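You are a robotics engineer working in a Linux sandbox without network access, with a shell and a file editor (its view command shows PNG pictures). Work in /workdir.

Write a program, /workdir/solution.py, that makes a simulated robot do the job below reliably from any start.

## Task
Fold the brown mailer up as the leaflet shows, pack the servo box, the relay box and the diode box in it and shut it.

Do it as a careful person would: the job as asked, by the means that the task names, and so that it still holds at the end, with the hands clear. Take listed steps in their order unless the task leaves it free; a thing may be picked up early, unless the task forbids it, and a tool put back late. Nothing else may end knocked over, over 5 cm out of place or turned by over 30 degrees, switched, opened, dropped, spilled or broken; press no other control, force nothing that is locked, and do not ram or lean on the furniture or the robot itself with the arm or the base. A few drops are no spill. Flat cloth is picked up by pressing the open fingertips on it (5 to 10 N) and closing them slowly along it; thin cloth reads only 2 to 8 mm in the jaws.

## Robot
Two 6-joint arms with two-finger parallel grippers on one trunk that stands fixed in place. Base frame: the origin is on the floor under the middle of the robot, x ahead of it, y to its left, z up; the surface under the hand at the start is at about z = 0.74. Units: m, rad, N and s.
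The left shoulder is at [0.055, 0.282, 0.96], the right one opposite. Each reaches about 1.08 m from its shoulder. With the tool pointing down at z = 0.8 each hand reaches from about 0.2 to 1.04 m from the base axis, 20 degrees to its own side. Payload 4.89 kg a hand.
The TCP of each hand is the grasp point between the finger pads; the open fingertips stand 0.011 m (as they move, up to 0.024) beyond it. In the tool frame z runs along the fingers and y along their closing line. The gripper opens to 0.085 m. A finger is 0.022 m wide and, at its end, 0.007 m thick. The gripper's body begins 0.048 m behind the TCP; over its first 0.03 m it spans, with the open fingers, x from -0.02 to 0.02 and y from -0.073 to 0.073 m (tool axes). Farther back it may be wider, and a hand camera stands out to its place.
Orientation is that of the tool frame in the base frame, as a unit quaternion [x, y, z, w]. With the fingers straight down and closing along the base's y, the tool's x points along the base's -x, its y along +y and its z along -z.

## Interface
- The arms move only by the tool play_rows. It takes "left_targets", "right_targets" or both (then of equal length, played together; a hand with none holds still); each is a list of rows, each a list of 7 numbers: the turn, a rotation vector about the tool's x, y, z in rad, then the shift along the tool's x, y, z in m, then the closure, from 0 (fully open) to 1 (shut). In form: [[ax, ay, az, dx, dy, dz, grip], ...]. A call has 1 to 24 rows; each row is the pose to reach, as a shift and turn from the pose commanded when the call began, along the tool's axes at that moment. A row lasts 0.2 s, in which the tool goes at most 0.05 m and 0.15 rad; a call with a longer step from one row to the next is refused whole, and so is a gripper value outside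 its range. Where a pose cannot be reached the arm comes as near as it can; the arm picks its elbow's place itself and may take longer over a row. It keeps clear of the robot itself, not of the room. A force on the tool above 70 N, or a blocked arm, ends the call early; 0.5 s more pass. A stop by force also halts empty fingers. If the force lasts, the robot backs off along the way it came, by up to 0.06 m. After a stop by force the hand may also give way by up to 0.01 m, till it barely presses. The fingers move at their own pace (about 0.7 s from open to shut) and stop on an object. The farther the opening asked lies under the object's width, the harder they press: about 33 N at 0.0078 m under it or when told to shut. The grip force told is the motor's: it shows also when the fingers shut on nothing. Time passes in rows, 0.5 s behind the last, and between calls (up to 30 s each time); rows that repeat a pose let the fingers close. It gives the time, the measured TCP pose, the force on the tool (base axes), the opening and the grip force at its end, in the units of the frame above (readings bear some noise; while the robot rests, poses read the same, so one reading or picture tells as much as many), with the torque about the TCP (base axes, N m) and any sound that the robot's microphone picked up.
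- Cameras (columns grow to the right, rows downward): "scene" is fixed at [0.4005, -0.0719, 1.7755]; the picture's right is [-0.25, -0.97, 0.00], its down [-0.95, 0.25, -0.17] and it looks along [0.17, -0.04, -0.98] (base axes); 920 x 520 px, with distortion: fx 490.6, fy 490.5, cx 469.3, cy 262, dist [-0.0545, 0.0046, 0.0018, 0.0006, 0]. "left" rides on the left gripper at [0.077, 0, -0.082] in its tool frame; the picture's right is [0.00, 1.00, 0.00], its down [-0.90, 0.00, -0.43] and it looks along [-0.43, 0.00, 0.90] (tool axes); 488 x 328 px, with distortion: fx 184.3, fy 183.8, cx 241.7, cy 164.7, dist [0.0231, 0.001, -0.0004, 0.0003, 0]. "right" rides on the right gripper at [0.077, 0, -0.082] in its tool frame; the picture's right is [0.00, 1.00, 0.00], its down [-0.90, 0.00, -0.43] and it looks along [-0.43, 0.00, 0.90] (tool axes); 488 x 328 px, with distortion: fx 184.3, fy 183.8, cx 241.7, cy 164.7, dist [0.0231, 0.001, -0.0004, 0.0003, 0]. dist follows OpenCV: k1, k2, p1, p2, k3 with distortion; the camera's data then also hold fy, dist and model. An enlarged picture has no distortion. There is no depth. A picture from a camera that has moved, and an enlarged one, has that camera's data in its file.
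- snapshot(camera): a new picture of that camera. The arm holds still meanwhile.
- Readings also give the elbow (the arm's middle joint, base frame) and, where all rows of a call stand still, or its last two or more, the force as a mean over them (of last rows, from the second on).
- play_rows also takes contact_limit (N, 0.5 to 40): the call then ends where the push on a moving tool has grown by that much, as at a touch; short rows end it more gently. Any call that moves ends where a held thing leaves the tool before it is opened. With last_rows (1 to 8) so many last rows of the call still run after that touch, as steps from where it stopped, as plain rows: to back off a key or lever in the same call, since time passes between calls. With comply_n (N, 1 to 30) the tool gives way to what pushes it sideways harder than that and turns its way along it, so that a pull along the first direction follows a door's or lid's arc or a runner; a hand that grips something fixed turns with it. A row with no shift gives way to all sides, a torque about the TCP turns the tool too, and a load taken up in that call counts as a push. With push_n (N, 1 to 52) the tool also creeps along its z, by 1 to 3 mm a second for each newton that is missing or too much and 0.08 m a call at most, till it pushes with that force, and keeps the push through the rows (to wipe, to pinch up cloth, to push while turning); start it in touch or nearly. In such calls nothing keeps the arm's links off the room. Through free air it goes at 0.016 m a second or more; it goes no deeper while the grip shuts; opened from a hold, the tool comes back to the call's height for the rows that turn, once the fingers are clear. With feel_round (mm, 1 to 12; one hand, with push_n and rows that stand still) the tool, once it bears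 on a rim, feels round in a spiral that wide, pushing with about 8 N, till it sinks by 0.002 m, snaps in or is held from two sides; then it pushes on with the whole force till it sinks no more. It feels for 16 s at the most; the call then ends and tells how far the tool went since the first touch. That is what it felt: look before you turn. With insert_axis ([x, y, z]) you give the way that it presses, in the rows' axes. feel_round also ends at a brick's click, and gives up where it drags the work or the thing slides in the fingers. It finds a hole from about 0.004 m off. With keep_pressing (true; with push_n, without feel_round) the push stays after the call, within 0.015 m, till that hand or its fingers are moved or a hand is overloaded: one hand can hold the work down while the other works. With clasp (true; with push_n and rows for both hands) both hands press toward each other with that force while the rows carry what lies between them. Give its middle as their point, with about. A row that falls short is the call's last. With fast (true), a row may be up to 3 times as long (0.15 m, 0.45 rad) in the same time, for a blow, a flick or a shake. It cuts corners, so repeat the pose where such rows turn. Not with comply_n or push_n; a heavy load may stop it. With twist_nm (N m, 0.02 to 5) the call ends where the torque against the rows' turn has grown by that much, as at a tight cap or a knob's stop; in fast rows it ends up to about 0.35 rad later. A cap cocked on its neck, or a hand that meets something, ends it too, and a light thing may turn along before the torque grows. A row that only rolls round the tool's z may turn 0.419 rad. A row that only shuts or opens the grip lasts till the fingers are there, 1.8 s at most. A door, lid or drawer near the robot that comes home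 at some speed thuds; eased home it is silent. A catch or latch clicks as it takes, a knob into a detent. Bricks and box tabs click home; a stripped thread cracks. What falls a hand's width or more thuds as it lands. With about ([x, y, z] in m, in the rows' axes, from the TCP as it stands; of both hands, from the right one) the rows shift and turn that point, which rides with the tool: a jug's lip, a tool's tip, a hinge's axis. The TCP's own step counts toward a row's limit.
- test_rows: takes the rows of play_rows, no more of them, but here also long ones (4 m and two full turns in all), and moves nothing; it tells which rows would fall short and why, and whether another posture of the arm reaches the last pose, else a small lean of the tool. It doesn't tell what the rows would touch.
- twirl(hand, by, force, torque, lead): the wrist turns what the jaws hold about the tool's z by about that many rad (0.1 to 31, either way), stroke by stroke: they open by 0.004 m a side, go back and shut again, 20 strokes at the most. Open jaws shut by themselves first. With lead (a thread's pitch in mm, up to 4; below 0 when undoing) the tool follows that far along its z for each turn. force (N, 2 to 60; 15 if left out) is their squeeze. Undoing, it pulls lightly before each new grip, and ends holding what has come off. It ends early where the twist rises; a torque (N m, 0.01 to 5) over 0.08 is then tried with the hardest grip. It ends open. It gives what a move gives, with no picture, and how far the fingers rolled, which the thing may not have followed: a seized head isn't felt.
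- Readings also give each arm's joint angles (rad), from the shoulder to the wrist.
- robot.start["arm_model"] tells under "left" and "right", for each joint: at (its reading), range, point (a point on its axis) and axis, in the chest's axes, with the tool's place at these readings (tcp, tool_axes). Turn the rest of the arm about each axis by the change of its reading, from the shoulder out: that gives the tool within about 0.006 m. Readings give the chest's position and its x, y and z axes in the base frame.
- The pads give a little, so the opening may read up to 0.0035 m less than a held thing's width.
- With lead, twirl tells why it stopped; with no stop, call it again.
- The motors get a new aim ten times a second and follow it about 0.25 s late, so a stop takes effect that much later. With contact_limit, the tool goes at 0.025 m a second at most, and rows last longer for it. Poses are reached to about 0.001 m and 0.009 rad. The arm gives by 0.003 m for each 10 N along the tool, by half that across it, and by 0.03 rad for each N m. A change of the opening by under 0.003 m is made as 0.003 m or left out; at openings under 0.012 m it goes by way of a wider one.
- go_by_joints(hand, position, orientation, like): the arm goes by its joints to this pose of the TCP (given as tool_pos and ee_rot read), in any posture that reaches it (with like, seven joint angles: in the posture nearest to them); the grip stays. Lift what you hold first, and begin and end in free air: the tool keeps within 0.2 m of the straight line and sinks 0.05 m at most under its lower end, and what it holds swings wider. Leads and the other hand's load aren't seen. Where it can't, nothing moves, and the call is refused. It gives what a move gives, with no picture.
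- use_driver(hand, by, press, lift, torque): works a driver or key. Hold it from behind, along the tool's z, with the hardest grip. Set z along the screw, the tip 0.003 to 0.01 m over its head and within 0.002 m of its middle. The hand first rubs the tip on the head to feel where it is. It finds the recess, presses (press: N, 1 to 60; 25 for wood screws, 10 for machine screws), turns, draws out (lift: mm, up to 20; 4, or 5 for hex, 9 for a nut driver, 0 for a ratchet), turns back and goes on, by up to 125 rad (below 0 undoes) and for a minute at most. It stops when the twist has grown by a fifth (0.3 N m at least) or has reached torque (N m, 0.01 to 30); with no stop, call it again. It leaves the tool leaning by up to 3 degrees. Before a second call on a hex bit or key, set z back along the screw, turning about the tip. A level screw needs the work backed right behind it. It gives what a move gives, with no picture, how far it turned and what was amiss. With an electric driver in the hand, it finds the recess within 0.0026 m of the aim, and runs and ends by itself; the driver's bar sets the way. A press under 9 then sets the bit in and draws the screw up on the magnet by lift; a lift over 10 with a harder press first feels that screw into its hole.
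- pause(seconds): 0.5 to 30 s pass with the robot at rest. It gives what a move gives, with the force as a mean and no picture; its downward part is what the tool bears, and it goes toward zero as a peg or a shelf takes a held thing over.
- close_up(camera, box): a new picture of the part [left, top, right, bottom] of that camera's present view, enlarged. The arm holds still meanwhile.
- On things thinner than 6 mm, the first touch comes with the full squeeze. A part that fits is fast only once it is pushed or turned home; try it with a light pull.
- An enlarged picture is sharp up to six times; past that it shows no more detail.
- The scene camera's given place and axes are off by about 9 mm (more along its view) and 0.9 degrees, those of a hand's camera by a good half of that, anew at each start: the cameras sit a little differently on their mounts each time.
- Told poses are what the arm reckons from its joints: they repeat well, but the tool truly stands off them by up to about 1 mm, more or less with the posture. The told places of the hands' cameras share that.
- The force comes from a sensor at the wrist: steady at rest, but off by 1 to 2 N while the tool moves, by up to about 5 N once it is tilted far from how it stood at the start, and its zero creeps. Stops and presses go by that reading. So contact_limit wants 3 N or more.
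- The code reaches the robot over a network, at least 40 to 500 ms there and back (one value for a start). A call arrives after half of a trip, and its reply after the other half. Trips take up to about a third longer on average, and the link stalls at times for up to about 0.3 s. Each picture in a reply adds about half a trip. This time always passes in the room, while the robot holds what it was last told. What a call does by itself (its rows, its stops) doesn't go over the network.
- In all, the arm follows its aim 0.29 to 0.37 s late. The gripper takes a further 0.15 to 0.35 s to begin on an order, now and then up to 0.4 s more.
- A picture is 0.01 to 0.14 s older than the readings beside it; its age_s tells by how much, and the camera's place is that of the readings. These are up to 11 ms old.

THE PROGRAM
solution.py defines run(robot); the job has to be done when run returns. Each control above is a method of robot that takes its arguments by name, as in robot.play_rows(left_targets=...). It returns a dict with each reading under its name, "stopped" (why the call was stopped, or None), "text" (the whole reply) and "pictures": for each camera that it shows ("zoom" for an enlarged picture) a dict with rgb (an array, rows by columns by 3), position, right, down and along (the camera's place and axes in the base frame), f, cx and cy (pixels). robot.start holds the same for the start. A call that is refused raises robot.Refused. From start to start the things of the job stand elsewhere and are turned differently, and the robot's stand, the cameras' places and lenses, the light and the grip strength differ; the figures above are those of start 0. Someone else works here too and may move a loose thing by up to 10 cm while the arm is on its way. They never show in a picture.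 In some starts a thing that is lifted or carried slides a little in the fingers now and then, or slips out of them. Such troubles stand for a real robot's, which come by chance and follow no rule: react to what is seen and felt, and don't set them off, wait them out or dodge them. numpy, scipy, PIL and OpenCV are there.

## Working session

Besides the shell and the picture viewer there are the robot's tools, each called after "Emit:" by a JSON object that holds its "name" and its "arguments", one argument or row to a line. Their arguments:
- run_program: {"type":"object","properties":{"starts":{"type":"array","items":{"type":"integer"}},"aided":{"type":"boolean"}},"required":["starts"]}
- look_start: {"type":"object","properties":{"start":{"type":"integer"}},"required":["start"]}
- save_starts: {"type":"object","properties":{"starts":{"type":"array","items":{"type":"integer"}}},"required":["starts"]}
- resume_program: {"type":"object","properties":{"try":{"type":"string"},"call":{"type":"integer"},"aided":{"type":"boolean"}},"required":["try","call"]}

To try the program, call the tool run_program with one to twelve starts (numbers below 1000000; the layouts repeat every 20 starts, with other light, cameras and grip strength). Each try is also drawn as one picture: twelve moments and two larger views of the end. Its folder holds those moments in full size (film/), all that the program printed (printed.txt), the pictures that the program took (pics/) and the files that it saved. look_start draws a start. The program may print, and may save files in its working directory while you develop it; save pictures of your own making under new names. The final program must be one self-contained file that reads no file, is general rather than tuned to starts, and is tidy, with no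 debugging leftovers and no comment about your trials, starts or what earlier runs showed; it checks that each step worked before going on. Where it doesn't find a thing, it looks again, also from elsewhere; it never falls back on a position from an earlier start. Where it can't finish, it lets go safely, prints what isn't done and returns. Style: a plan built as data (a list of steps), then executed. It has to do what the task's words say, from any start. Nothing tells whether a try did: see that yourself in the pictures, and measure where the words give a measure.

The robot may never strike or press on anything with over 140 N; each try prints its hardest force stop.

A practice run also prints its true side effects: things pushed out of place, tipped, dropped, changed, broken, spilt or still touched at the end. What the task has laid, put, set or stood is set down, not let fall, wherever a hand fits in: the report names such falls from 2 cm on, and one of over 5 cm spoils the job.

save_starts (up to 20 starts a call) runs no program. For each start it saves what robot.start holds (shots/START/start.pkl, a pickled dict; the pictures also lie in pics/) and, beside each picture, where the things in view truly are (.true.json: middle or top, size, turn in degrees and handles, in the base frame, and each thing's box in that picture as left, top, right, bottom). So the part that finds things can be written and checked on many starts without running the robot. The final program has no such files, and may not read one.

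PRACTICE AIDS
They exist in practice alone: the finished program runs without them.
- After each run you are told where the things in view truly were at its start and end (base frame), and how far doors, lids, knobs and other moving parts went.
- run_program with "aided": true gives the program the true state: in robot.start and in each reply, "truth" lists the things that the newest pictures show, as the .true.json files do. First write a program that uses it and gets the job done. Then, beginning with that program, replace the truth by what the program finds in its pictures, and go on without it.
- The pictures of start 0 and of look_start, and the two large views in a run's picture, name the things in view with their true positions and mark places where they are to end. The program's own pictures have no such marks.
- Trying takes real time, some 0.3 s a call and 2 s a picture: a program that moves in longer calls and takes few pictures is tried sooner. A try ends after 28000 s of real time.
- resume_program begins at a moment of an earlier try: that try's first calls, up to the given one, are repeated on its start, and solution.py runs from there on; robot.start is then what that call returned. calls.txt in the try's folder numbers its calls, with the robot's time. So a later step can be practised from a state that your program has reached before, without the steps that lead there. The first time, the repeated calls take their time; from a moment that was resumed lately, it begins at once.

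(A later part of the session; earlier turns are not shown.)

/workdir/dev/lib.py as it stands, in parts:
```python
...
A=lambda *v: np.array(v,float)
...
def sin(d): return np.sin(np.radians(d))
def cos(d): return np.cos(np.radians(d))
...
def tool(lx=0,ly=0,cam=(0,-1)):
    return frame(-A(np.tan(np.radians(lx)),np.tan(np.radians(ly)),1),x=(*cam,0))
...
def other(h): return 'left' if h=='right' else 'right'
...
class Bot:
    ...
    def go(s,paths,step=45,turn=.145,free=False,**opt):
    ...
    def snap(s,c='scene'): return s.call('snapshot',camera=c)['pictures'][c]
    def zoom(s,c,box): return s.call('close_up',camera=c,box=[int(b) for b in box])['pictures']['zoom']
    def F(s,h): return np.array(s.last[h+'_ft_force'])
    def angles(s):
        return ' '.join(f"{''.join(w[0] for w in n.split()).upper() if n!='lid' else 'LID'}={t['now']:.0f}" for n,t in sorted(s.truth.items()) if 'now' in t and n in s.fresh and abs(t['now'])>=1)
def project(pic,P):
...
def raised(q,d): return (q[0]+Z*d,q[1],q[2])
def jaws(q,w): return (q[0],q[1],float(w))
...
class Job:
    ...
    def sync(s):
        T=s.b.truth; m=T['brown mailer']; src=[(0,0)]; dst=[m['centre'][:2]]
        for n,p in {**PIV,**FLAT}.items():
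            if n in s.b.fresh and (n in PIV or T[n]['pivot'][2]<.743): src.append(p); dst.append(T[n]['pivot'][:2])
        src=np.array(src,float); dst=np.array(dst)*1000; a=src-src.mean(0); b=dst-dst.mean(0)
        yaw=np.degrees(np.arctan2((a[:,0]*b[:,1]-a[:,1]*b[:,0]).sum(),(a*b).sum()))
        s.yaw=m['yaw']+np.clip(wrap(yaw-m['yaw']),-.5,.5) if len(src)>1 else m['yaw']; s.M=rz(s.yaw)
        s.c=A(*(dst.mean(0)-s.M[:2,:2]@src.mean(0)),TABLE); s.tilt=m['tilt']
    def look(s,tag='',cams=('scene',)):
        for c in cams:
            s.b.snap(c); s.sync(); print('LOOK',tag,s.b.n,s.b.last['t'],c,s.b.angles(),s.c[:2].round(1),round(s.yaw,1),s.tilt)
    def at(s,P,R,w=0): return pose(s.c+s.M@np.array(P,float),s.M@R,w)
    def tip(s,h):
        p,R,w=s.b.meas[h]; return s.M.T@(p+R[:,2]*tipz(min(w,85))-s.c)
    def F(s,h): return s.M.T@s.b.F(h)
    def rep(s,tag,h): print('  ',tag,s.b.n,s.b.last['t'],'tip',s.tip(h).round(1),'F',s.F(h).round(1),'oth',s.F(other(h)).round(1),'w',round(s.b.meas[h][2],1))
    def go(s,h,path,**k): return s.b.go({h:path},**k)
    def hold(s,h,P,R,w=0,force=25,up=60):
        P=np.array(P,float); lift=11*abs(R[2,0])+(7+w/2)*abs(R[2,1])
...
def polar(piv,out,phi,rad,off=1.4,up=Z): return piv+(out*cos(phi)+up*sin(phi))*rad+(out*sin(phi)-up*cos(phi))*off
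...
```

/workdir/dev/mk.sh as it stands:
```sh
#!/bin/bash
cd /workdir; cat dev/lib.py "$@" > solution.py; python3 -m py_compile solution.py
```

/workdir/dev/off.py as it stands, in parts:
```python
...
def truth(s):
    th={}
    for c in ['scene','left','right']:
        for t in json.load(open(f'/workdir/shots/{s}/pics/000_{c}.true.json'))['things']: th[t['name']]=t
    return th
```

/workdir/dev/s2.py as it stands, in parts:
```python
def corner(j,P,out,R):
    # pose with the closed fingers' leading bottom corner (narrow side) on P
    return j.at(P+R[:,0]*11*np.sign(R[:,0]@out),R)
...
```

Emit:
{"name": "resume_program", "arguments": {
  "try": "019_start16",
  "call": 126,
  "aided": true
}}

```text
start 16: the program ran to its end; ended at 220 s after 29 calls; force stops 0; side effects: mailer left inner is still touched; picture: runs/020_start16/film.png
truly, at the start (base frame, m): brown mailer middle [0.403, -0.027, 0.741], turned -130.0 degrees; servo box middle [0.584, 0.199, 0.75], turned -93.0 degrees; brown mailer inside top [0.406, -0.029, 0.743], turned -130.0 degrees; relay box middle [0.402, -0.273, 0.75], turned 152.0 degrees; diode box middle [0.574, -0.308, 0.75], turned 114.0 degrees; brown mailer left inner wall middle [0.519, 0.114, 0.741], turned to 0.0 degrees (shut 90.0, open 0.0); brown mailer left wall top middle [0.498, 0.089, 0.741], turned to 0.0 degrees (shut 90.0, open 0.0); brown mailer left outer wall middle [0.478, 0.064, 0.741], turned to -0.0 degrees (shut 90.0, open 0.0); brown mailer left back ear middle [0.535, 0.005, 0.741], turned to 0.0 degrees (shut 90.0, open 0.0); brown mailer left front ear middle [0.409, 0.109, 0.741], turned to -0.0 degrees (shut 90.0, open 0.0); brown mailer right lid wing middle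 [0.468, -0.207, 0.741], turned to 0.0 degrees (shut 90.0, open 0.0); brown mailer left lid wing middle [0.593, -0.056, 0.741], turned to 0.0 degrees (shut 90.0, open 0.0); brown mailer tuck flap middle [0.59, -0.181, 0.741], turned to -0.0 degrees (shut 90.0, open 0.0); brown mailer back wall middle [0.467, -0.079, 0.741], turned to -0.0 degrees (shut 90.0, open 0.0); brown mailer lid middle [0.53, -0.131, 0.741], turned to -0.0 degrees (shut 90.0, open 0.0); mailer leaflet middle [0.839, -0.036, 0.873], turned -69.0 degrees
truly, at the end (base frame, m): brown mailer middle [0.443, 0.001, 0.742], turned -86.0 degrees; servo box middle [0.428, -0.579, 0.75], turned -90.0 degrees; brown mailer inside top [0.447, 0.001, 0.743], turned -86.0 degrees; diode box middle [0.43, -0.48, 0.75], turned 90.0 degrees; brown mailer left wall top middle [0.433, 0.15, 0.741], turned to -1.0 degrees (shut 90.0, open 0.0); brown mailer left inner wall middle [0.431, 0.182, 0.741], turned to 1.3 degrees (shut 90.0, open 0.0); brown mailer left outer wall middle [0.435, 0.118, 0.742], turned to -0.1 degrees (shut 90.0, open 0.0); brown mailer right inner wall middle [0.455, -0.181, 0.742], turned to 0.2 degrees (shut 90.0, open 0.0); brown mailer left back ear middle [0.501, 0.113, 0.767], turned to -11.2 degrees (shut 90.0, open 0.0); brown mailer right wall top middle [0.453, -0.149, 0.742], turned to -0.1 degrees (shut 90.0, open 0.0); brown mailer left front ear middle [0.364, 0.1, 0.766], turned to -36.5 degrees (shut 90.0, open 0.0); brown mailer right outer wall middle [0.451, -0.117, 0.742], turned to 0.0 degrees (shut 90.0, open 0.0); brown mailer right front ear middle [0.413, -0.092, 0.773], turned to 77.9 degrees (shut 90.0, open 0.0); brown mailer right back ear middle [0.487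, -0.087, 0.774], turned to 76.5 degrees (shut 90.0, open 0.0); brown mailer left lid wing middle [0.517, 0.104, 0.85], turned to 0.6 degrees (shut 90.0, open 0.0); brown mailer right lid wing middle [0.529, -0.092, 0.849], turned to 0.5 degrees (shut 90.0, open 0.0)
truly, parts that move: brown mailer left inner wall turns from 90 (shut) to 0 (open) degrees: 0 at the start, 0 to 1.3 on the way, 1.3 at the end; brown mailer left wall top turns from 90 (shut) to 0 (open) degrees: 0 at the start, -1.1 to 0 on the way, -1 at the end; brown mailer left outer wall turns from 90 (shut) to 0 (open) degrees: -0 at the start, -0.1 to 1 on the way, -0.1 at the end; brown mailer left back ear turns from 90 (shut) to 0 (open) degrees: 0 at the start, -28.5 to 0.3 on the way, -11.2 at the end; brown mailer left front ear turns from 90 (shut) to 0 (open) degrees: -0 at the start, -36.5 to -0 on the way, -36.5 at the end; brown mailer right lid wing turns from 90 (shut) to 0 (open) degrees: 0 at the start, 0 to 0.5 on the way, 0.5 at the end; brown mailer left lid wing turns from 90 (shut) to 0 (open) degrees: 0 at the start, 0 to 0.6 on the way, 0.6 at the end; brown mailer tuck flap turns from 90 (shut) to 0 (open) degrees: -0 at the start, -0 to 3.2 on the way, 1.5 at the end
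LOOK  1 188.2 left BW=134 FW=86 LFE=-36 LIW=1 LWT=-1 LID=1 [442.4   0.1] -86.4 0
   6 3 190.9 tip [37.1 29.4 25.9] F [ 4.   4.9 18.3] oth [ 1.7 -1.8 23.9] w 0.0
LOOK 6 4 190.9 left BW=144 LBE=-13 LFE=-36 LIW=1 LWT=-1 LID=1 RBE=-13 [442.2   0.1] -86.5 0
   11 5 192.1 tip [36.6 29.6 23.2] F [ 3.6  3.7 23.1] oth [ 1.2 -1.2 23.3] w 0.0
LOOK 11 6 192.1 left BW=147 FW=86 LBE=-21 LFE=-36 LIW=1 LWT=-1 LID=1 RBE=-21 [442.2   0.1] -86.5 0
   16 7 193.3 tip [36.  29.9 20.4] F [ 3.7  3.7 29.2] oth [ 1.8 -1.3 23.5] w 0.0
LOOK 16 8 193.3 left BW=150 FW=86 LBE=-28 LFE=-36 LIW=1 LWT=-1 LID=1 RBE=-28 [442.2   0.1] -86.5 0
   drift 9 right [ 0.35  0.74 -2.  ]
LOOK BW 10 197.0 left BW=84 FW=86 LBE=-11 LFE=-36 LIW=1 LWT=-1 RBE=-11 [442.1   0.2] -86.5 0
   ear 11 199.8 tip [ 97.5 101.   18. ] F [0.5 2.8 0.4] oth [ 3.3 -0.  23.5] w 0.0
   0 12 201.6 tip [122.5  66.3  17.7] F [ 0.7  3.5 -0.4] oth [ 2.4 -1.  24.6] w 0.0
LOOK 0 13 201.6 left LBE=-11 LFE=-36 LIW=1 LWT=-1 RBE=5 RFE=-36 [442.7   0.3] -86.5 0
   90 14 203.9 tip [92.5 22.8 20.3] F [ 2.   2.1 -0.1] oth [ 2.1 -1.1 24.8] w 0.0
LOOK 90 15 203.9 left BW=88 LBE=-11 LFE=-36 LIW=1 LWT=-1 RBE=89 RFE=-36 [442.6   0.3] -86.4 0
   160 16 206.1 tip [53.9 29.4 22.4] F [2.1 1.2 0.1] oth [ 2.5 -0.8 24.3] w 0.0
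LOOK top 17 206.1 left BW=76 FW=86 LBE=-11 LFE=-36 LIW=1 LWT=-1 RBE=150 RFE=-36 [442.8   0.3] -86.4 0
LOOK rest 19 208.8 left LBE=-11 LFE=-36 LIW=1 LWT=-1 RBE=76 RFE=-36 [442.7   0.3] -86.5 0
   note 20 ["right hand out of reach, approached as far as the arm can: row 6 (row 6: the arm would meet the robot's body; short by 0.006 m and 0.0 rad)"]
   SHORT 20 right [-22.  -46.1  21.2] [-0.134, 0.19, 0.0, 2.787, 2.897, 0.874, -0.199]
   ear 20 210.8 tip [ 141.4 -125.8   39.2] F [1.1 2.6 0.3] oth [ 3.1 -0.6 23.6] w 0.0
   0 21 213.4 tip [122.8 -66.6  17.9] F [ 0.4  1.9 -0.1] oth [ 3.1 -0.4 23.5] w 0.0
LOOK 0 22 213.4 left FW=86 LBE=-11 LFE=-36 LIW=1 LWT=-1 RBE=76 RFE=2 [442.9   0.3] -86.4 0
   90 23 215.7 tip [ 91.9 -24.1  18.5] F [ 1.6  1.5 -0.2] oth [ 2.8 -0.5 24.6] w 0.0
LOOK 90 24 215.7 left FW=86 LBE=-11 LFE=-36 LIW=1 LWT=-1 RBE=76 RFE=88 [443.    0.3] -86.3 0
   160 25 217.7 tip [ 54.9 -28.8  22.6] F [ 1.2  2.7 -0.1] oth [ 2.7 -0.5 24.3] w 0.0
LOOK top 26 217.7 left BW=76 FW=80 LBE=-11 LFE=-36 LIW=1 LWT=-1 RBE=76 RFE=153 [443.    0.7] -86.3 0
LOOK rest 28 220.2 left LBE=-11 LFE=-36 LIW=1 LWT=-1 RBE=76 RFE=78 [443.    0.7] -86.3 0
LOOK end 29 220.2 right LBE=-11 LFE=-36 LIW=1 LWT=-1 RBE=76 RFE=78 [443.    0.7] -86.3 0
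```

View /workdir/runs/020_start16/film.png

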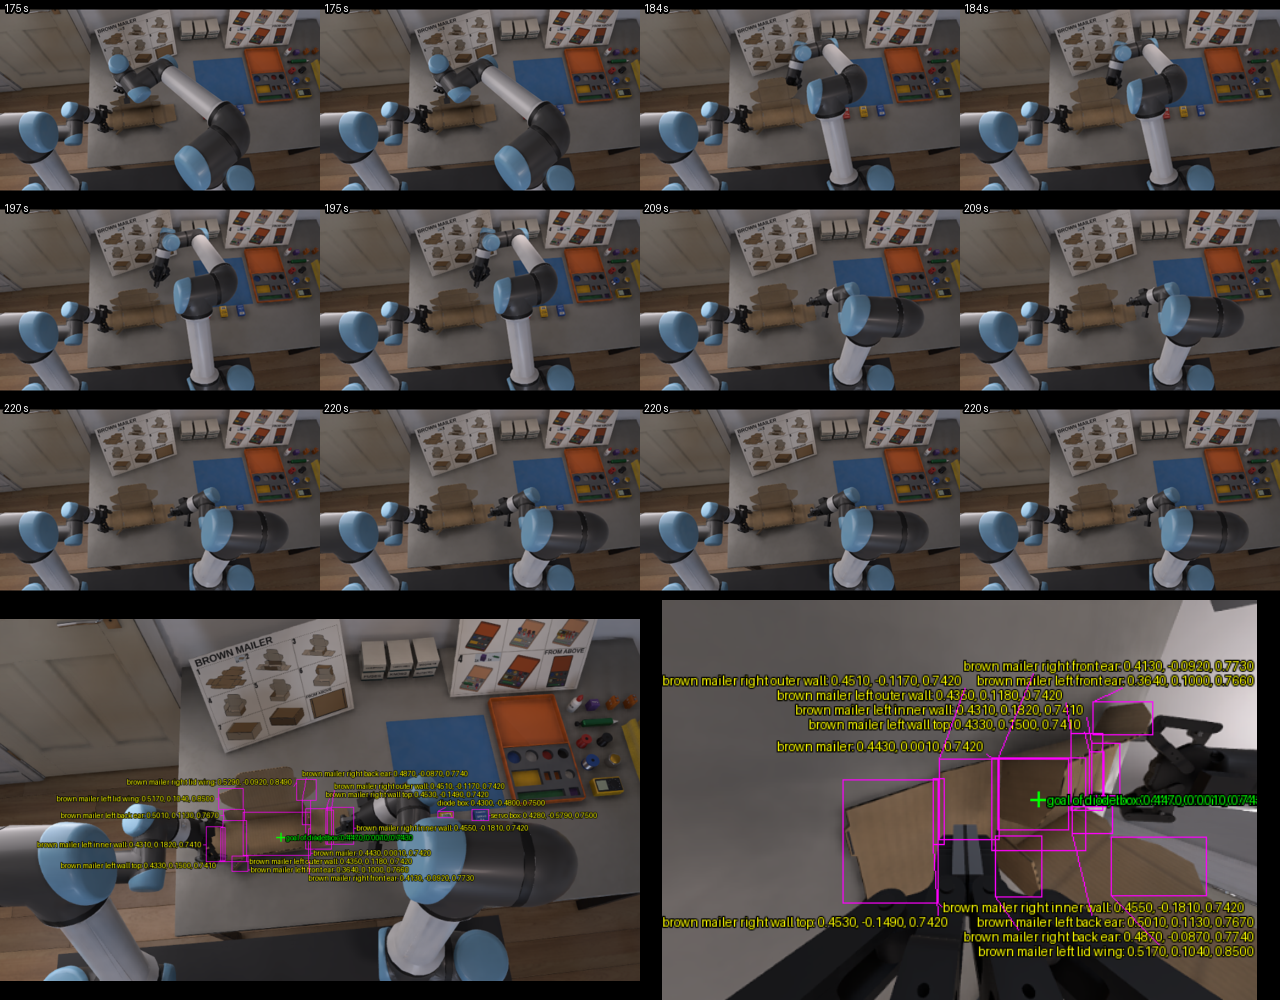

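```bash
cd /workdir; cat > dev/s4.py <<'EOF'
def side_lift(j,h,want=5,sag=1.):
    sx=1 if h=='right' else -1; out=X*sx; piv=A(88*sx,0,1.4); R=tool(cam=(sx,0)); length=122
    def at(phi,rad,dz): return corner(j,polar(piv,out,phi,rad)+Z*dz,out,R)
    j.go(h,[at(0,length+8,100),at(0,length+8,5)],free=True); F0=j.F(h); dz=-1.
    for k in range(3):
        j.go(h,[at(0,length+8,dz)],step=4); f=(j.F(h)-F0)[2]; j.rep('down',h)
        if f>1.5: break
        dz-=1.2
    z0=j.tip(h)[2]; dz+=(f-1)*.35; rad=length-want*.5
    for k in range(3):
        j.go(h,[at(0,rad,dz)],step=4); f=(j.F(h)-F0); f=f@out-.5*max(f[2],0); j.rep('edge',h)
        if f>want-1: break
        rad-=np.clip((want-f)*.6,.8,3)
    print('   rad',rad,'dz',dz,'z0',z0,'F0',F0)
    for a,c in ((0,4),(4,10),(10,20),(20,35),(35,50)):
        j.go(h,[at(p,rad-sag*min(1,p/15),z0) for p in np.linspace(a,c,4)[1:]],step=5); j.rep('lift',h); j.look(c,[h])
EOF
cat > dev/e6.py <<'EOF'
def run(robot):
    j=Job(robot); b=j.b; j.look('',['scene','right'])
    j.go('right',[j.at((190,0,100),tool(15,0,cam=(1,-1)))],free=True)
    side_lift(j,'right')
EOF
dev/mk.sh dev/s1.py dev/s2.py dev/s3.py dev/s4.py dev/e6.py
```

```text
(no output)
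```

Emit:
{"name": "resume_program", "arguments": {
  "try": "020_start16",
  "call": 155,
  "aided": true
}}

```text
start 16: the program ran to its end; ended at 238 s after 16 calls; force stops 0; side effects: mailer right inner is still touched; mailer left inner is still touched; picture: runs/021_start16/film.png
truly, at the start (base frame, m): brown mailer middle [0.403, -0.027, 0.741], turned -130.0 degrees; servo box middle [0.584, 0.199, 0.75], turned -93.0 degrees; brown mailer inside top [0.406, -0.029, 0.743], turned -130.0 degrees; relay box middle [0.402, -0.273, 0.75], turned 152.0 degrees; diode box middle [0.574, -0.308, 0.75], turned 114.0 degrees; brown mailer left inner wall middle [0.519, 0.114, 0.741], turned to 0.0 degrees (shut 90.0, open 0.0); brown mailer left wall top middle [0.498, 0.089, 0.741], turned to 0.0 degrees (shut 90.0, open 0.0); brown mailer left outer wall middle [0.478, 0.064, 0.741], turned to -0.0 degrees (shut 90.0, open 0.0); brown mailer left back ear middle [0.535, 0.005, 0.741], turned to 0.0 degrees (shut 90.0, open 0.0); brown mailer left front ear middle [0.409, 0.109, 0.741], turned to -0.0 degrees (shut 90.0, open 0.0); brown mailer right lid wing middle [0.468, -0.207, 0.741], turned to 0.0 degrees (shut 90.0, open 0.0); brown mailer left lid wing middle [0.593, -0.056, 0.741], turned to 0.0 degrees (shut 90.0, open 0.0); brown mailer tuck flap middle [0.59, -0.181, 0.741], turned to -0.0 degrees (shut 90.0, open 0.0); brown mailer back wall middle [0.467, -0.079, 0.741], turned to -0.0 degrees (shut 90.0, open 0.0); brown mailer lid middle [0.53, -0.131, 0.741], turned to -0.0 degrees (shut 90.0, open 0.0); mailer leaflet middle [0.839, -0.036, 0.873], turned -69.0 degrees
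truly, at the end (base frame, m): brown mailer middle [0.443, 0.001, 0.742], turned -86.0 degrees; servo box middle [0.428, -0.579, 0.75], turned -90.0 degrees; brown mailer inside top [0.447, 0.001, 0.743], turned -86.0 degrees; relay box middle [0.429, -0.38, 0.75], turned 90.0 degrees; brown mailer left wall top middle [0.433, 0.15, 0.741], turned to -1.1 degrees (shut 90.0, open 0.0); brown mailer left inner wall middle [0.431, 0.182, 0.741], turned to 1.2 degrees (shut 90.0, open 0.0); brown mailer left outer wall middle [0.436, 0.118, 0.741], turned to -0.0 degrees (shut 90.0, open 0.0); brown mailer right inner wall middle [0.453, -0.149, 0.809], turned to 11.1 degrees (shut 90.0, open 0.0); brown mailer left back ear middle [0.501, 0.113, 0.767], turned to -11.2 degrees (shut 90.0, open 0.0); brown mailer right wall top middle [0.452, -0.134, 0.781], turned to 12.0 degrees (shut 90.0, open 0.0); brown mailer left front ear middle [0.364, 0.1, 0.766], turned to -36.5 degrees (shut 90.0, open 0.0); brown mailer right lid wing middle [0.53, -0.092, 0.849], turned to 0.5 degrees (shut 90.0, open 0.0); brown mailer right outer wall middle [0.451, -0.11, 0.76], turned to 39.3 degrees (shut 90.0, open 0.0); brown mailer right back ear middle [0.487, -0.087, 0.774], turned to 76.5 degrees (shut 90.0, open 0.0); brown mailer right front ear middle [0.413, -0.091, 0.773], turned to 77.8 degrees (shut 90.0, open 0.0); brown mailer left lid wing middle [0.517, 0.104, 0.849], turned to 0.6 degrees (shut 90.0, open 0.0)
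truly, parts that move: brown mailer left inner wall turns from 90 (shut) to 0 (open) degrees: 0 at the start, 0 to 1.3 on the way, 1.2 at the end; brown mailer left wall top turns from 90 (shut) to 0 (open) degrees: 0 at the start, -1.1 to 0 on the way, -1.1 at the end; brown mailer left outer wall turns from 90 (shut) to 0 (open) degrees: -0 at the start, -0.1 to -0 on the way, -0 at the end; brown mailer left back ear turns from 90 (shut) to 0 (open) degrees: 0 at the start, -28.5 to 0 on the way, -11.2 at the end; brown mailer left front ear turns from 90 (shut) to 0 (open) degrees: -0 at the start, -36.5 to -0 on the way, -36.5 at the end; brown mailer right lid wing turns from 90 (shut) to 0 (open) degrees: 0 at the start, 0 to 0.5 on the way, 0.5 at the end; brown mailer left lid wing turns from 90 (shut) to 0 (open) degrees: 0 at the start, 0 to 0.6 on the way, 0.6 at the end; brown mailer tuck flap turns from 90 (shut) to 0 (open) degrees: -0 at the start, -0 to -0 on the way, -0 at the end
LOOK  1 220.3 scene LBE=-11 LFE=-36 LIW=1 LWT=-1 RBE=76 RFE=78 [443.    0.7] -86.3 0
LOOK  2 220.3 right LBE=-11 LFE=-36 LIW=1 LWT=-1 RBE=76 RFE=78 [443.    0.7] -86.3 0
   down 5 226.4 tip [229.1  -0.2  -0.1] F [0.2 0.8 3.7] oth [ 3.2 -0.5 24.1] w 0.0
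   edge 6 227.8 tip [220.2  -0.2  -0.2] F [ 6.5 -0.4  3.7] oth [ 2.7 -0.5 23.8] w 0.0
   rad 119.5 dz -0.15999999999999992 z0 -0.06289745876119923 F0 [0.1575 0.8917 0.3   ]
   lift 7 229.2 tip [219.8  -0.6   7.1] F [ 6.8  1.5 -0.1] oth [ 2.3 -0.5 24.5] w 0.0
LOOK 4 8 229.2 right LBE=-11 LFE=-36 LIW=1 LWT=-1 RBE=76 RFE=78 RIW=1 ROW=2 RWT=1 [443.1   0.8] -86.3 0
   lift 9 230.6 tip [218.   -0.5  19.6] F [6.3 0.3 0.4] oth [ 2.  -0.2 24.1] w 0.0
LOOK 10 10 230.6 right LBE=-11 LFE=-36 LIW=1 LWT=-1 RBE=76 RFE=78 RIW=6 ROW=3 RWT=6 [443.1   1. ] -86.3 0
   lift 11 232.7 tip [211.8  -0.4  40.1] F [3.6 1.5 0.6] oth [ 2.  -0.3 24.1] w 0.0
LOOK 20 12 232.7 right LBE=-11 LFE=-36 LIW=1 LWT=-1 RBE=76 RFE=78 RIW=11 ROW=9 RWT=12 [443.1   1. ] -86.3 0
   lift 13 235.3 tip [197.1  -0.5  67.7] F [2.1 0.3 0.2] oth [ 2.1 -0.5 24.4] w 0.0
LOOK 35 14 235.3 right LBE=-11 LFE=-36 LIW=1 LWT=-1 RBE=76 RFE=78 RIW=13 ROW=22 RWT=14 [443.1   1. ] -86.3 0
   lift 15 238.0 tip [176.    0.6  91.3] F [2.  0.4 0.1] oth [ 1.9 -0.4 24.5] w 0.0
LOOK 50 16 238.0 right LBE=-11 LFE=-36 LIW=1 LWT=-1 RBE=76 RFE=78 RIW=11 ROW=39 RWT=12 [443.3   1. ] -86.3 0
```

```bash
cd /workdir; python3 - <<'EOF'
s=open('dev/lib.py').read()
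s=s.replace("""    def look(s,tag='',cams=('scene',)):
        for c in cams:
            s.b.snap(c); s.sync(); print('LOOK',tag,s.b.n,s.b.last['t'],c,s.b.angles(),s.c[:2].round(1),round(s.yaw,1),s.tilt)""",
"""    def look(s,tag='',cams=('scene',)):
        for c in cams:
            s.b.snap(c); s.sync(); print('LOOK',tag,s.b.n,s.b.last['t'],c,s.b.angles(),s.walls(),s.c[:2].round(1),round(s.yaw,1),s.tilt)
    def walls(s):
        out={}
        for n in s.b.fresh:
            if n.endswith(' ear'):
                p=s.M.T@(np.array(s.b.truth[n]['pivot'])*1000-s.c); k='fw' if 'front' in n else 'bw'
                out[k]=round(np.degrees(np.arctan2(p[2]-1.4,(-p[1] if k=='fw' else p[1])-54)))
        return ' '.join(f'{k}~{v}' for k,v in sorted(out.items()))""")
s=s.replace("abs(t['now'])>=1)","abs(t['now'])>=2)")
open('dev/lib.py','w').write(s)
EOF
cat > dev/s4.py <<'EOF'
def side(j,h,want=5,sag=1.,W=45,y=-8):
    sx=1 if h=='right' else -1; out=X*sx; piv=A(88,0,1.4); R=tool(0,-8); length=122
    def C(x,z,w=W): return j.at((sx*(x+w/2),y+(z-20)*0,z),R,w)   # inner finger's inner face at x
    def at(phi,rad,dz):
        p=polar(piv,X,phi,rad); return C(p[0]+7,p[2]+dz+1.5)
    j.go(h,[at(0,length+9,100),at(0,length+9,5)],free=True); F0=j.F(h); dz=-1.
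    for k in range(3):
        j.go(h,[at(0,length+9,dz)],step=4); f=(j.F(h)-F0)[2]; j.rep('down',h)
        if f>1.5: break
        dz-=1.2
    z0=j.tip(h)[2]-1.5; dz+=(f-1)*.35; rad=length-want*.5
    for k in range(4):
        j.go(h,[at(0,rad,dz)],step=4); f=(j.F(h)-F0); f=f@out-.5*max(f[2],0); j.rep('edge',h)
        if f>want-1: break
        rad-=np.clip((want-f)*.6,.8,3)
    print('   rad',rad,'dz',dz,'z0',z0,'F0',F0)
    for a,c in ((0,20),(20,65)):
        j.go(h,[at(p,rad-sag*min(1,p/15),z0) for p in np.linspace(a,c,8)[1:]],step=6); j.rep('lift',h); j.look(c,[other(h)])
    for path in ([C(120,112),C(100,112)],[C(80,106)],[C(64,94)],[C(53,77),C(50,62)],[C(50,45)],[C(51,28)],[C(58,24,35),C(66,22,26)],[C(73,20,18)],[C(78,20,12)],[C(80.5,20,8)]):
        j.go(h,path+path[-1:],step=5); j.rep('roll',h); j.look('',[other(h)])
    j.go(h,[C(70,20,30)]*3); j.go(h,[C(70,100,30)],free=True); j.look('done',[h,other(h)])
EOF
cat > dev/e6.py <<'EOF'
def run(robot):
    j=Job(robot); b=j.b; j.look('',['right'])
    j.go('right',[j.at((190,0,100),tool(15,0))],free=True)
    side(j,'right')
EOF
dev/mk.sh dev/s1.py dev/s2.py dev/s3.py dev/s4.py dev/e6.py
```

```text
(no output)
```

Emit:
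{"name": "resume_program", "arguments": {
  "try": "020_start16",
  "call": 155,
  "aided": true
}}

```text
start 16: the program ran to its end; ended at 260 s after 36 calls; force stops 0; side effects: mailer left inner is still touched; picture: runs/022_start16/film.png
truly, at the start (base frame, m): brown mailer middle [0.403, -0.027, 0.741], turned -130.0 degrees; servo box middle [0.584, 0.199, 0.75], turned -93.0 degrees; brown mailer inside top [0.406, -0.029, 0.743], turned -130.0 degrees; relay box middle [0.402, -0.273, 0.75], turned 152.0 degrees; diode box middle [0.574, -0.308, 0.75], turned 114.0 degrees; brown mailer left inner wall middle [0.519, 0.114, 0.741], turned to 0.0 degrees (shut 90.0, open 0.0); brown mailer left wall top middle [0.498, 0.089, 0.741], turned to 0.0 degrees (shut 90.0, open 0.0); brown mailer left outer wall middle [0.478, 0.064, 0.741], turned to -0.0 degrees (shut 90.0, open 0.0); brown mailer left back ear middle [0.535, 0.005, 0.741], turned to 0.0 degrees (shut 90.0, open 0.0); brown mailer left front ear middle [0.409, 0.109, 0.741], turned to -0.0 degrees (shut 90.0, open 0.0); brown mailer right lid wing middle [0.468, -0.207, 0.741], turned to 0.0 degrees (shut 90.0, open 0.0); brown mailer left lid wing middle [0.593, -0.056, 0.741], turned to 0.0 degrees (shut 90.0, open 0.0); brown mailer tuck flap middle [0.59, -0.181, 0.741], turned to -0.0 degrees (shut 90.0, open 0.0); brown mailer back wall middle [0.467, -0.079, 0.741], turned to -0.0 degrees (shut 90.0, open 0.0); brown mailer lid middle [0.53, -0.131, 0.741], turned to -0.0 degrees (shut 90.0, open 0.0); mailer leaflet middle [0.839, -0.036, 0.873], turned -69.0 degrees
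truly, at the end (base frame, m): brown mailer middle [0.443, 0.001, 0.742], turned -87.0 degrees; servo box middle [0.428, -0.579, 0.75], turned -90.0 degrees; brown mailer inside top [0.447, 0.001, 0.743], turned -87.0 degrees; diode box middle [0.43, -0.48, 0.75], turned 90.0 degrees; brown mailer left wall top middle [0.434, 0.15, 0.741], turned to -1.1 degrees (shut 90.0, open 0.0); brown mailer left inner wall middle [0.432, 0.182, 0.741], turned to 1.2 degrees (shut 90.0, open 0.0); brown mailer left outer wall middle [0.436, 0.118, 0.741], turned to -0.0 degrees (shut 90.0, open 0.0); brown mailer left back ear middle [0.501, 0.113, 0.767], turned to -11.2 degrees (shut 90.0, open 0.0); brown mailer left front ear middle [0.366, 0.1, 0.768], turned to -36.4 degrees (shut 90.0, open 0.0); brown mailer right lid wing middle [0.529, -0.092, 0.849], turned to 0.5 degrees (shut 90.0, open 0.0); brown mailer right front ear middle [0.415, -0.091, 0.771], turned to 77.9 degrees (shut 90.0, open 0.0); brown mailer right back ear middle [0.486, -0.087, 0.774], turned to 76.4 degrees (shut 90.0, open 0.0); brown mailer lid middle [0.523, 0.006, 0.849], turned to 0.7 degrees (shut 90.0, open 0.0); brown mailer right outer wall middle [0.45, -0.116, 0.742], turned to 0.3 degrees (shut 90.0, open 0.0); brown mailer front wall middle [0.386, -0.003, 0.77], turned to 85.6 degrees (shut 90.0, open 0.0); brown mailer left lid wing middle [0.517, 0.104, 0.849], turned to 0.6 degrees (shut 90.0, open 0.0)
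truly, parts that move: brown mailer left inner wall turns from 90 (shut) to 0 (open) degrees: 0 at the start, 0 to 1.3 on the way, 1.2 at the end; brown mailer left wall top turns from 90 (shut) to 0 (open) degrees: 0 at the start, -1.1 to 0 on the way, -1.1 at the end; brown mailer left outer wall turns from 90 (shut) to 0 (open) degrees: -0 at the start, -0.1 to 0.4 on the way, -0 at the end; brown mailer left back ear turns from 90 (shut) to 0 (open) degrees: 0 at the start, -11.2 to 0 on the way, -11.2 at the end; brown mailer left front ear turns from 90 (shut) to 0 (open) degrees: -0 at the start, -36.5 to -0 on the way, -36.4 at the end; brown mailer right lid wing turns from 90 (shut) to 0 (open) degrees: 0 at the start, 0 to 0.5 on the way, 0.5 at the end; brown mailer left lid wing turns from 90 (shut) to 0 (open) degrees: 0 at the start, 0 to 0.6 on the way, 0.6 at the end; brown mailer tuck flap turns from 90 (shut) to 0 (open) degrees: -0 at the start, -0 to -0 on the way, -0 at the end
.2 24.3] w 45.6
   edge 8 229.5 tip [234.4  -7.2   1.7] F [4.  0.1 2.3] oth [ 2.3 -0.1 24.2] w 45.6
   rad 114.01862744106256 dz -0.265 z0 -0.042725301974769536 F0 [0.3251 0.3799 0.3   ]
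   lift 9 231.9 tip [224.7  -7.3  39.7] F [3.  0.7 0.1] oth [ 1.9 -0.9 24.5] w 45.6
LOOK 20 10 231.9 left FW=80 LBE=-11 LFE=-36 RBE=76 RFE=78 RIW=7 ROW=10 RWT=7 bw~78 fw~80 [442.8   0.9] -86.4 1
   lift 11 237.0 tip [166.   -7.5 104.3] F [ 0.4  0.4 -0.3] oth [ 1.6 -0.7 24.6] w 44.8
LOOK 65 12 237.0 left LBE=-11 LFE=-36 RBE=76 RFE=78 bw~75 fw~80 [442.4   1. ] -86.5 0
   roll 13 240.0 tip [122.3  -7.8 111.8] F [0.6 0.7 0. ] oth [ 1.9 -0.7 23.9] w 44.8
LOOK  14 240.0 left LBE=-11 LFE=-36 RBE=76 RFE=78 bw~75 fw~79 [442.5   1. ] -86.6 0
   roll 15 242.1 tip [102.5  -7.8 105.6] F [ 0.3  0.4 -0.1] oth [ 2.2 -0.8 24.1] w 44.8
LOOK  16 242.1 left LBE=-11 LFE=-36 RBE=76 RFE=78 bw~76 fw~79 [442.7   1. ] -86.5 0
   roll 17 244.0 tip [86.1 -8.1 93.6] F [1.  0.3 0.2] oth [ 1.7 -1.  24.3] w 44.8
LOOK  18 244.0 left FW=80 LBE=-11 LFE=-36 RBE=76 RFE=78 bw~76 fw~79 [442.8   0.9] -86.4 0
   roll 19 246.8 tip [72.  -8.5 61.6] F [0.3 0.8 0. ] oth [ 2.  -0.8 24.1] w 44.8
LOOK  20 246.8 left FW=80 LBE=-11 LFE=-36 RBE=76 RFE=78 bw~76 fw~79 [442.8   0.9] -86.4 0
   roll 21 248.7 tip [73.1 -5.1 48.8] F [2.3 6.6 7.8] oth [ 1.9 -0.8 24.5] w 45.6
LOOK  22 248.7 left BW=76 FW=85 LBE=-11 LFE=-36 RBE=76 RFE=76 bw~76 fw~85 [442.8   1. ] -86.4 0
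   roll 23 250.5 tip [73.2 -8.  27.4] F [0.9 0.3 0.1] oth [ 1.9 -1.  24.2] w 44.8
LOOK  24 250.5 left BW=76 FW=86 LBE=-11 LFE=-36 RBE=76 RFE=80 bw~76 fw~86 [442.1   1. ] -86.7 0
   roll 25 252.0 tip [78.8 -7.3 21.5] F [0.2 0.8 0.3] oth [ 1.8 -0.7 24.4] w 26.0
LOOK  26 252.0 left BW=76 FW=86 LBE=-11 LFE=-36 RBE=76 RFE=84 bw~76 fw~86 [442.1   1. ] -86.7 0
   roll 27 253.2 tip [81.7 -7.2 19.6] F [0.6 0.5 0.2] oth [ 1.7 -0.9 24. ] w 18.0
LOOK  28 253.2 left BW=76 FW=86 LBE=-11 LFE=-36 RBE=76 RFE=85 bw~76 fw~85 [442.2   1. ] -86.6 0
   roll 29 255.2 tip [84.  -6.7 19.9] F [ 0.6  0.7 -0.2] oth [ 1.9 -1.2 24. ] w 12.0
LOOK  30 255.2 left BW=76 FW=86 LBE=-11 LFE=-36 RBE=76 RFE=86 bw~75 fw~85 [442.4   1. ] -86.5 0
   roll 31 256.6 tip [84.1 -7.3 20.2] F [1.  0.7 0. ] oth [ 1.9 -0.9 24.2] w 8.0
LOOK  32 256.6 left BW=76 FW=86 LBE=-11 LFE=-36 RBE=76 RFE=88 bw~75 fw~85 [442.4   1. ] -86.5 0
LOOK done 35 259.6 right FW=86 LBE=-11 LFE=-36 RBE=76 RFE=78 bw~76 fw~85 [442.7   1. ] -86.5 0
LOOK done 36 259.6 left FW=86 LBE=-11 LFE=-36 RBE=76 RFE=78 bw~76 fw~85 [442.7   1. ] -86.5 0
```

```bash
cd /workdir; head -12 runs/022_start16/printed.txt; ls runs/022_start16/film runs/022_start16/pics | head -50
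```

```text
LOOK  1 220.3 right LBE=-11 LFE=-36 RBE=76 RFE=78 bw~75 fw~79 [443.    0.7] -86.3 0
   down 4 225.3 tip [248.6  -7.8   1.5] F [1.3 0.2 3.4] oth [ 2.8 -0.7 24. ] w 44.8
   edge 5 226.7 tip [238.   -7.1   1.3] F [3.  0.6 1.7] oth [ 2.5 -0.2 24.3] w 45.2
   edge 6 227.6 tip [235.9  -7.2   1.2] F [4.3 1.5 2.2] oth [ 2.3 -0.6 24.4] w 45.2
   edge 7 228.6 tip [234.9  -7.4   1.5] F [4.4 2.1 2.3] oth [ 2.2 -0.2 24.3] w 45.6
   edge 8 229.5 tip [234.4  -7.2   1.7] F [4.  0.1 2.3] oth [ 2.3 -0.1 24.2] w 45.6
   rad 114.01862744106256 dz -0.265 z0 -0.042725301974769536 F0 [0.3251 0.3799 0.3   ]
   lift 9 231.9 tip [224.7  -7.3  39.7] F [3.  0.7 0.1] oth [ 1.9 -0.9 24.5] w 45.6
LOOK 20 10 231.9 left FW=80 LBE=-11 LFE=-36 RBE=76 RFE=78 RIW=7 ROW=10 RWT=7 bw~78 fw~80 [442.8   0.9] -86.4 1
   lift 11 237.0 tip [166.   -7.5 104.3] F [ 0.4  0.4 -0.3] oth [ 1.6 -0.7 24.6] w 44.8
LOOK 65 12 237.0 left LBE=-11 LFE=-36 RBE=76 RFE=78 bw~75 fw~80 [442.4   1. ] -86.5 0
   roll 13 240.0 tip [122.3  -7.8 111.8] F [0.6 0.7 0. ] oth [ 1.9 -0.7 23.9] w 44.8
runs/022_start16/film:
00_220s.png
01_220s.png
02_232s.png
03_232s.png
04_232s.png
05_232s.png
06_247s.png
07_247s.png
08_247s.png
09_247s.png
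10_260s.png
11_260s.png

runs/022_start16/pics:
195_right.json
195_right.png
196_right.json
196_right.png
206_left.json
206_left.png
208_left.json
208_left.png
210_left.json
210_left.png
212_left.json
212_left.png
214_left.json
214_left.png
217_left.json
217_left.png
219_left.json
219_left.png
221_left.json
221_left.png
223_left.json
223_left.png
225_left.json
225_left.png
227_left.json
227_left.png
229_left.json
229_left.png
232_right.json
232_right.png
233_left.json
233_left.png
```

```bash
cd /workdir; cat > dev/s4.py <<'EOF'
def side(j,h,want=6,sag=1.,W=45,y=-6):
    sx=1 if h=='right' else -1; out=X*sx; piv=A(88*sx,y,1.4); R=tool(cam=(sx,0)); length=122
    def at(phi,rad,dz): return corner(j,polar(piv,out,phi,rad)+Z*dz,out,R)
    j.go(h,[at(0,length+8,100),at(0,length+8,5)],free=True); F0=j.F(h); dz=-1.
    for k in range(3):
        j.go(h,[at(0,length+8,dz)],step=4); f=(j.F(h)-F0)[2]; j.rep('down',h)
        if f>1.5: break
        dz-=1.2
    z0=j.tip(h)[2]; dz+=(f-1)*.35; rad=length-want*.5
    for k in range(3):
        j.go(h,[at(0,rad,dz)],step=4); f=(j.F(h)-F0); f=f@out-.5*max(f[2],0); j.rep('edge',h)
        if f>want-1: break
        rad-=np.clip((want-f)*.6,.8,3)
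    for a,c in ((0,20),(20,65)):
        j.go(h,[at(p,rad-sag*min(1,p/15)-max(0,p-30)*.05,z0) for p in np.linspace(a,c,8)[1:]],step=6); j.rep('lift',h); j.look(c,[other(h)])
    def N(x,z,a=0): return j.at((sx*x,y,z),tool(0,-8,cam=(sx*cos(a),-sin(a))))
    for path in ([N(125,108),N(105,108)],[N(85,105)],[N(68,94,30)],[N(56,78,70),N(49,66,90)]):
        j.go(h,path+path[-1:],step=5); j.rep('over',h); j.look('',[other(h)])
def side2(j,h,W=45,y=-6):
    sx=1 if h=='right' else -1; R=tool(0,-8)
    def C(x,z,w=W): return j.at((sx*(x+w/2),y,z),R,w)
    for path in ([C(49,66,15),C(49,66,30),C(50,66)],[C(50,45)],[C(51,28)],[C(58,24,35),C(66,22,26)],[C(73,20,18)],[C(78,20,12)],[C(80.5,20,8)]):
        j.go(h,path+path[-1:],step=5); j.rep('roll',h); j.look('',[other(h)])
    j.go(h,[C(70,20,30)]*3); j.go(h,[C(70,100,30)],free=True); j.look('done',[h,other(h)])
EOF
cat > dev/e6.py <<'EOF'
def run(robot):
    j=Job(robot); b=j.b; j.look('',['right'])
    j.go('right',[j.at((190,0,100),tool(15,0,cam=(1,-1)))],free=True)
    side(j,'right'); side2(j,'right')
EOF
dev/mk.sh dev/s1.py dev/s2.py dev/s3.py dev/s4.py dev/e6.py
```

```text
(no output)
```

Emit:
{"name": "resume_program", "arguments": {
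  "try": "020_start16",
  "call": 155,
  "aided": true
}}

```text
start 16: the program ran to its end; ended at 262 s after 35 calls; force stops 0; side effects: mailer left roll is still touched; mailer left inner is still touched; picture: runs/023_start16/film.png
truly, at the start (base frame, m): brown mailer middle [0.403, -0.027, 0.741], turned -130.0 degrees; servo box middle [0.584, 0.199, 0.75], turned -93.0 degrees; brown mailer inside top [0.406, -0.029, 0.743], turned -130.0 degrees; relay box middle [0.402, -0.273, 0.75], turned 152.0 degrees; diode box middle [0.574, -0.308, 0.75], turned 114.0 degrees; brown mailer left inner wall middle [0.519, 0.114, 0.741], turned to 0.0 degrees (shut 90.0, open 0.0); brown mailer left wall top middle [0.498, 0.089, 0.741], turned to 0.0 degrees (shut 90.0, open 0.0); brown mailer left outer wall middle [0.478, 0.064, 0.741], turned to -0.0 degrees (shut 90.0, open 0.0); brown mailer left back ear middle [0.535, 0.005, 0.741], turned to 0.0 degrees (shut 90.0, open 0.0); brown mailer left front ear middle [0.409, 0.109, 0.741], turned to -0.0 degrees (shut 90.0, open 0.0); brown mailer right lid wing middle [0.468, -0.207, 0.741], turned to 0.0 degrees (shut 90.0, open 0.0); brown mailer left lid wing middle [0.593, -0.056, 0.741], turned to 0.0 degrees (shut 90.0, open 0.0); brown mailer tuck flap middle [0.59, -0.181, 0.741], turned to -0.0 degrees (shut 90.0, open 0.0); brown mailer back wall middle [0.467, -0.079, 0.741], turned to -0.0 degrees (shut 90.0, open 0.0); brown mailer lid middle [0.53, -0.131, 0.741], turned to -0.0 degrees (shut 90.0, open 0.0); mailer leaflet middle [0.839, -0.036, 0.873], turned -69.0 degrees
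truly, at the end (base frame, m): brown mailer middle [0.443, 0.001, 0.742], turned -86.0 degrees; servo box middle [0.428, -0.579, 0.75], turned -90.0 degrees; brown mailer inside top [0.447, 0.001, 0.743], turned -86.0 degrees; diode box middle [0.43, -0.48, 0.75], turned 90.0 degrees; brown mailer left wall top middle [0.434, 0.15, 0.741], turned to -0.9 degrees (shut 90.0, open 0.0); brown mailer left inner wall middle [0.432, 0.182, 0.741], turned to 1.1 degrees (shut 90.0, open 0.0); brown mailer left outer wall middle [0.436, 0.118, 0.742], turned to -0.2 degrees (shut 90.0, open 0.0); brown mailer right inner wall middle [0.45, -0.098, 0.805], turned to 68.5 degrees (shut 90.0, open 0.0); brown mailer left back ear middle [0.499, 0.113, 0.768], turned to -11.2 degrees (shut 90.0, open 0.0); brown mailer right lid wing middle [0.522, -0.093, 0.851], turned to 0.5 degrees (shut 90.0, open 0.0); brown mailer right wall top middle [0.451, -0.124, 0.79], turned to 37.0 degrees (shut 90.0, open 0.0); brown mailer left front ear middle [0.364, 0.1, 0.767], turned to -36.4 degrees (shut 90.0, open 0.0); brown mailer right front ear middle [0.413, -0.091, 0.773], turned to 78.8 degrees (shut 90.0, open 0.0); brown mailer right back ear middle [0.485, -0.086, 0.773], turned to 78.5 degrees (shut 90.0, open 0.0); brown mailer right outer wall middle [0.45, -0.106, 0.764], turned to 50.8 degrees (shut 90.0, open 0.0); brown mailer lid middle [0.516, 0.005, 0.85], turned to 0.7 degrees (shut 90.0, open 0.0)
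truly, parts that move: brown mailer left inner wall turns from 90 (shut) to 0 (open) degrees: 0 at the start, 0 to 1.3 on the way, 1.1 at the end; brown mailer left wall top turns from 90 (shut) to 0 (open) degrees: 0 at the start, -1.1 to 0.3 on the way, -0.9 at the end; brown mailer left outer wall turns from 90 (shut) to 0 (open) degrees: -0 at the start, -1.7 to -0 on the way, -0.2 at the end; brown mailer left back ear turns from 90 (shut) to 0 (open) degrees: 0 at the start, -11.2 to 0 on the way, -11.2 at the end; brown mailer left front ear turns from 90 (shut) to 0 (open) degrees: -0 at the start, -36.5 to -0 on the way, -36.4 at the end; brown mailer right lid wing turns from 90 (shut) to 0 (open) degrees: 0 at the start, 0 to 0.5 on the way, 0.5 at the end; brown mailer left lid wing turns from 90 (shut) to 0 (open) degrees: 0 at the start, 0 to 0.6 on the way, 0.6 at the end; brown mailer tuck flap turns from 90 (shut) to 0 (open) degrees: -0 at the start, -0 to -0 on the way, -0 at the end
t LBE=-11 LFE=-36 RBE=84 RFE=86 RIW=8 ROW=74 RWT=21 bw~76 fw~81 [443.3   1. ] -86.3 0
   over 12 240.1 tip [ 84.3  -5.8 105.3] F [1.3 0.2 0.6] oth [ 2.2 -0.8 23.9] w 0.0
LOOK  13 240.1 left LBE=-11 LFE=-36 RBE=88 RFE=89 RIW=8 ROW=87 RWT=20 bw~76 fw~81 [443.3   1. ] -86.3 0
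   over 14 242.1 tip [68.4 -5.7 94.5] F [2.7 0.7 0.6] oth [ 1.8 -0.7 24.2] w 0.0
LOOK  15 242.1 left LBE=-11 LFE=-36 RBE=96 RFE=98 RIW=12 ROW=92 RWT=30 bw~76 fw~81 [443.3   1. ] -86.3 0
   over 16 244.8 tip [48.3 -5.8 66.8] F [2.  0.7 2.3] oth [ 1.6 -0.7 24. ] w 0.0
LOOK  17 244.8 left FW=80 LBE=-11 LFE=-36 RBE=103 RFE=105 RIW=21 ROW=93 RWT=63 bw~76 fw~80 [443.4   0.9] -86.2 0
   roll 18 247.0 tip [72.  -5.9 66.1] F [-0.2  0.9  1.4] oth [ 1.9 -0.5 24.1] w 44.8
LOOK  19 247.0 left FW=80 LBE=-11 LFE=-36 RBE=88 RFE=88 RIW=18 ROW=84 RWT=76 bw~76 fw~80 [443.4   0.9] -86.2 0
   roll 20 249.1 tip [71.6 -6.1 46.1] F [0.3 1.8 2.6] oth [ 1.6 -1.  24.1] w 44.8
LOOK  21 249.1 left FW=80 LBE=-11 LFE=-36 RBE=93 RFE=89 RIW=59 ROW=88 RWT=61 bw~76 fw~80 [443.4   0.9] -86.2 0
   roll 22 250.9 tip [72.6 -5.8 28.7] F [0.1 1.3 2.2] oth [ 2.1 -0.9 24.6] w 45.2
LOOK  23 250.9 left BW=77 FW=80 LBE=-11 LFE=-36 RBE=89 RFE=89 RIW=76 ROW=88 RWT=63 bw~77 fw~81 [443.4   1. ] -86.2 0
   note 24 ['stopped in row 3 (right hand): the held thing left the tool; the commanded pose is now the measured one']
   STOP 24 stopped in row 3 (right hand): the held thing left the tool; the commanded pose is now the measured one
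   roll 24 252.9 tip [76.9 -5.8 23.5] F [-3.2  0.6  0.8] oth [ 2.  -0.7 24.5] w 26.8
LOOK  25 252.9 left BW=77 FW=80 LBE=-11 LFE=-36 RBE=89 RFE=89 RIW=100 ROW=89 RWT=55 bw~78 fw~81 [443.4   1. ] -86.2 0
   roll 26 254.3 tip [80.3 -5.7 21.3] F [-8.1  1.7  2.8] oth [ 2.7 -0.8 24.2] w 20.0
LOOK  27 254.3 left BW=78 FW=80 LBE=-11 LFE=-36 RBE=89 RFE=89 RIW=110 ROW=89 RWT=54 bw~78 fw~81 [443.4   1. ] -86.2 0
   roll 28 256.5 tip [83.  -5.6 19.8] F [-7.2  2.   0. ] oth [ 2.4 -0.6 24.4] w 14.8
LOOK  29 256.5 left BW=79 FW=80 LBE=-11 LFE=-36 RBE=90 RFE=90 RIW=116 ROW=90 RWT=56 bw~78 fw~81 [443.2   0.8] -86.3 0
   roll 30 258.8 tip [85.1 -5.6 19.7] F [-1.3  1.2 -0.2] oth [ 2.4 -0.9 24.1] w 9.6
LOOK  31 258.8 left FW=80 LBE=-11 LFE=-36 RBE=90 RFE=90 RIW=121 ROW=90 RWT=58 bw~80 fw~81 [443.2   0.9] -86.3 0
LOOK done 34 261.4 right LBE=-11 LFE=-36 RBE=78 RFE=79 RIW=68 ROW=51 RWT=37 bw~80 fw~81 [443.3   1. ] -86.3 0
LOOK done 35 261.4 left LBE=-11 LFE=-36 RBE=78 RFE=79 RIW=68 ROW=51 RWT=37 bw~80 fw~81 [443.3   1. ] -86.3 0
```

```bash
cd /workdir; cat > dev/e6.py <<'EOF'
def run(robot):
    j=Job(robot); b=j.b; h='right'; j.look('',['left']); b.zoom('left',(150,30,400,200))
    q=b.cmd[h]; q=jaws(q,0); j.go(h,[q]*3); j.rep('shut',h); j.look('',['left'])
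    for d in (2,4,6,9,12):
        j.go(h,[raised(q,-d)]*2,step=2); j.rep(d,h); j.look('',['left']); print(b.last['text'][-120:].replace('\n',' | ') if 'click' in b.last['text'] else '')
    q=jaws(raised(q,-4),25); j.go(h,[q]*4); j.look('open',['left']); j.go(h,[raised(q,100)],free=True); j.look('done',[h,other(h)])
EOF
dev/mk.sh dev/s1.py dev/s2.py dev/s3.py dev/s4.py dev/e6.py
```

```text
(no output)
```

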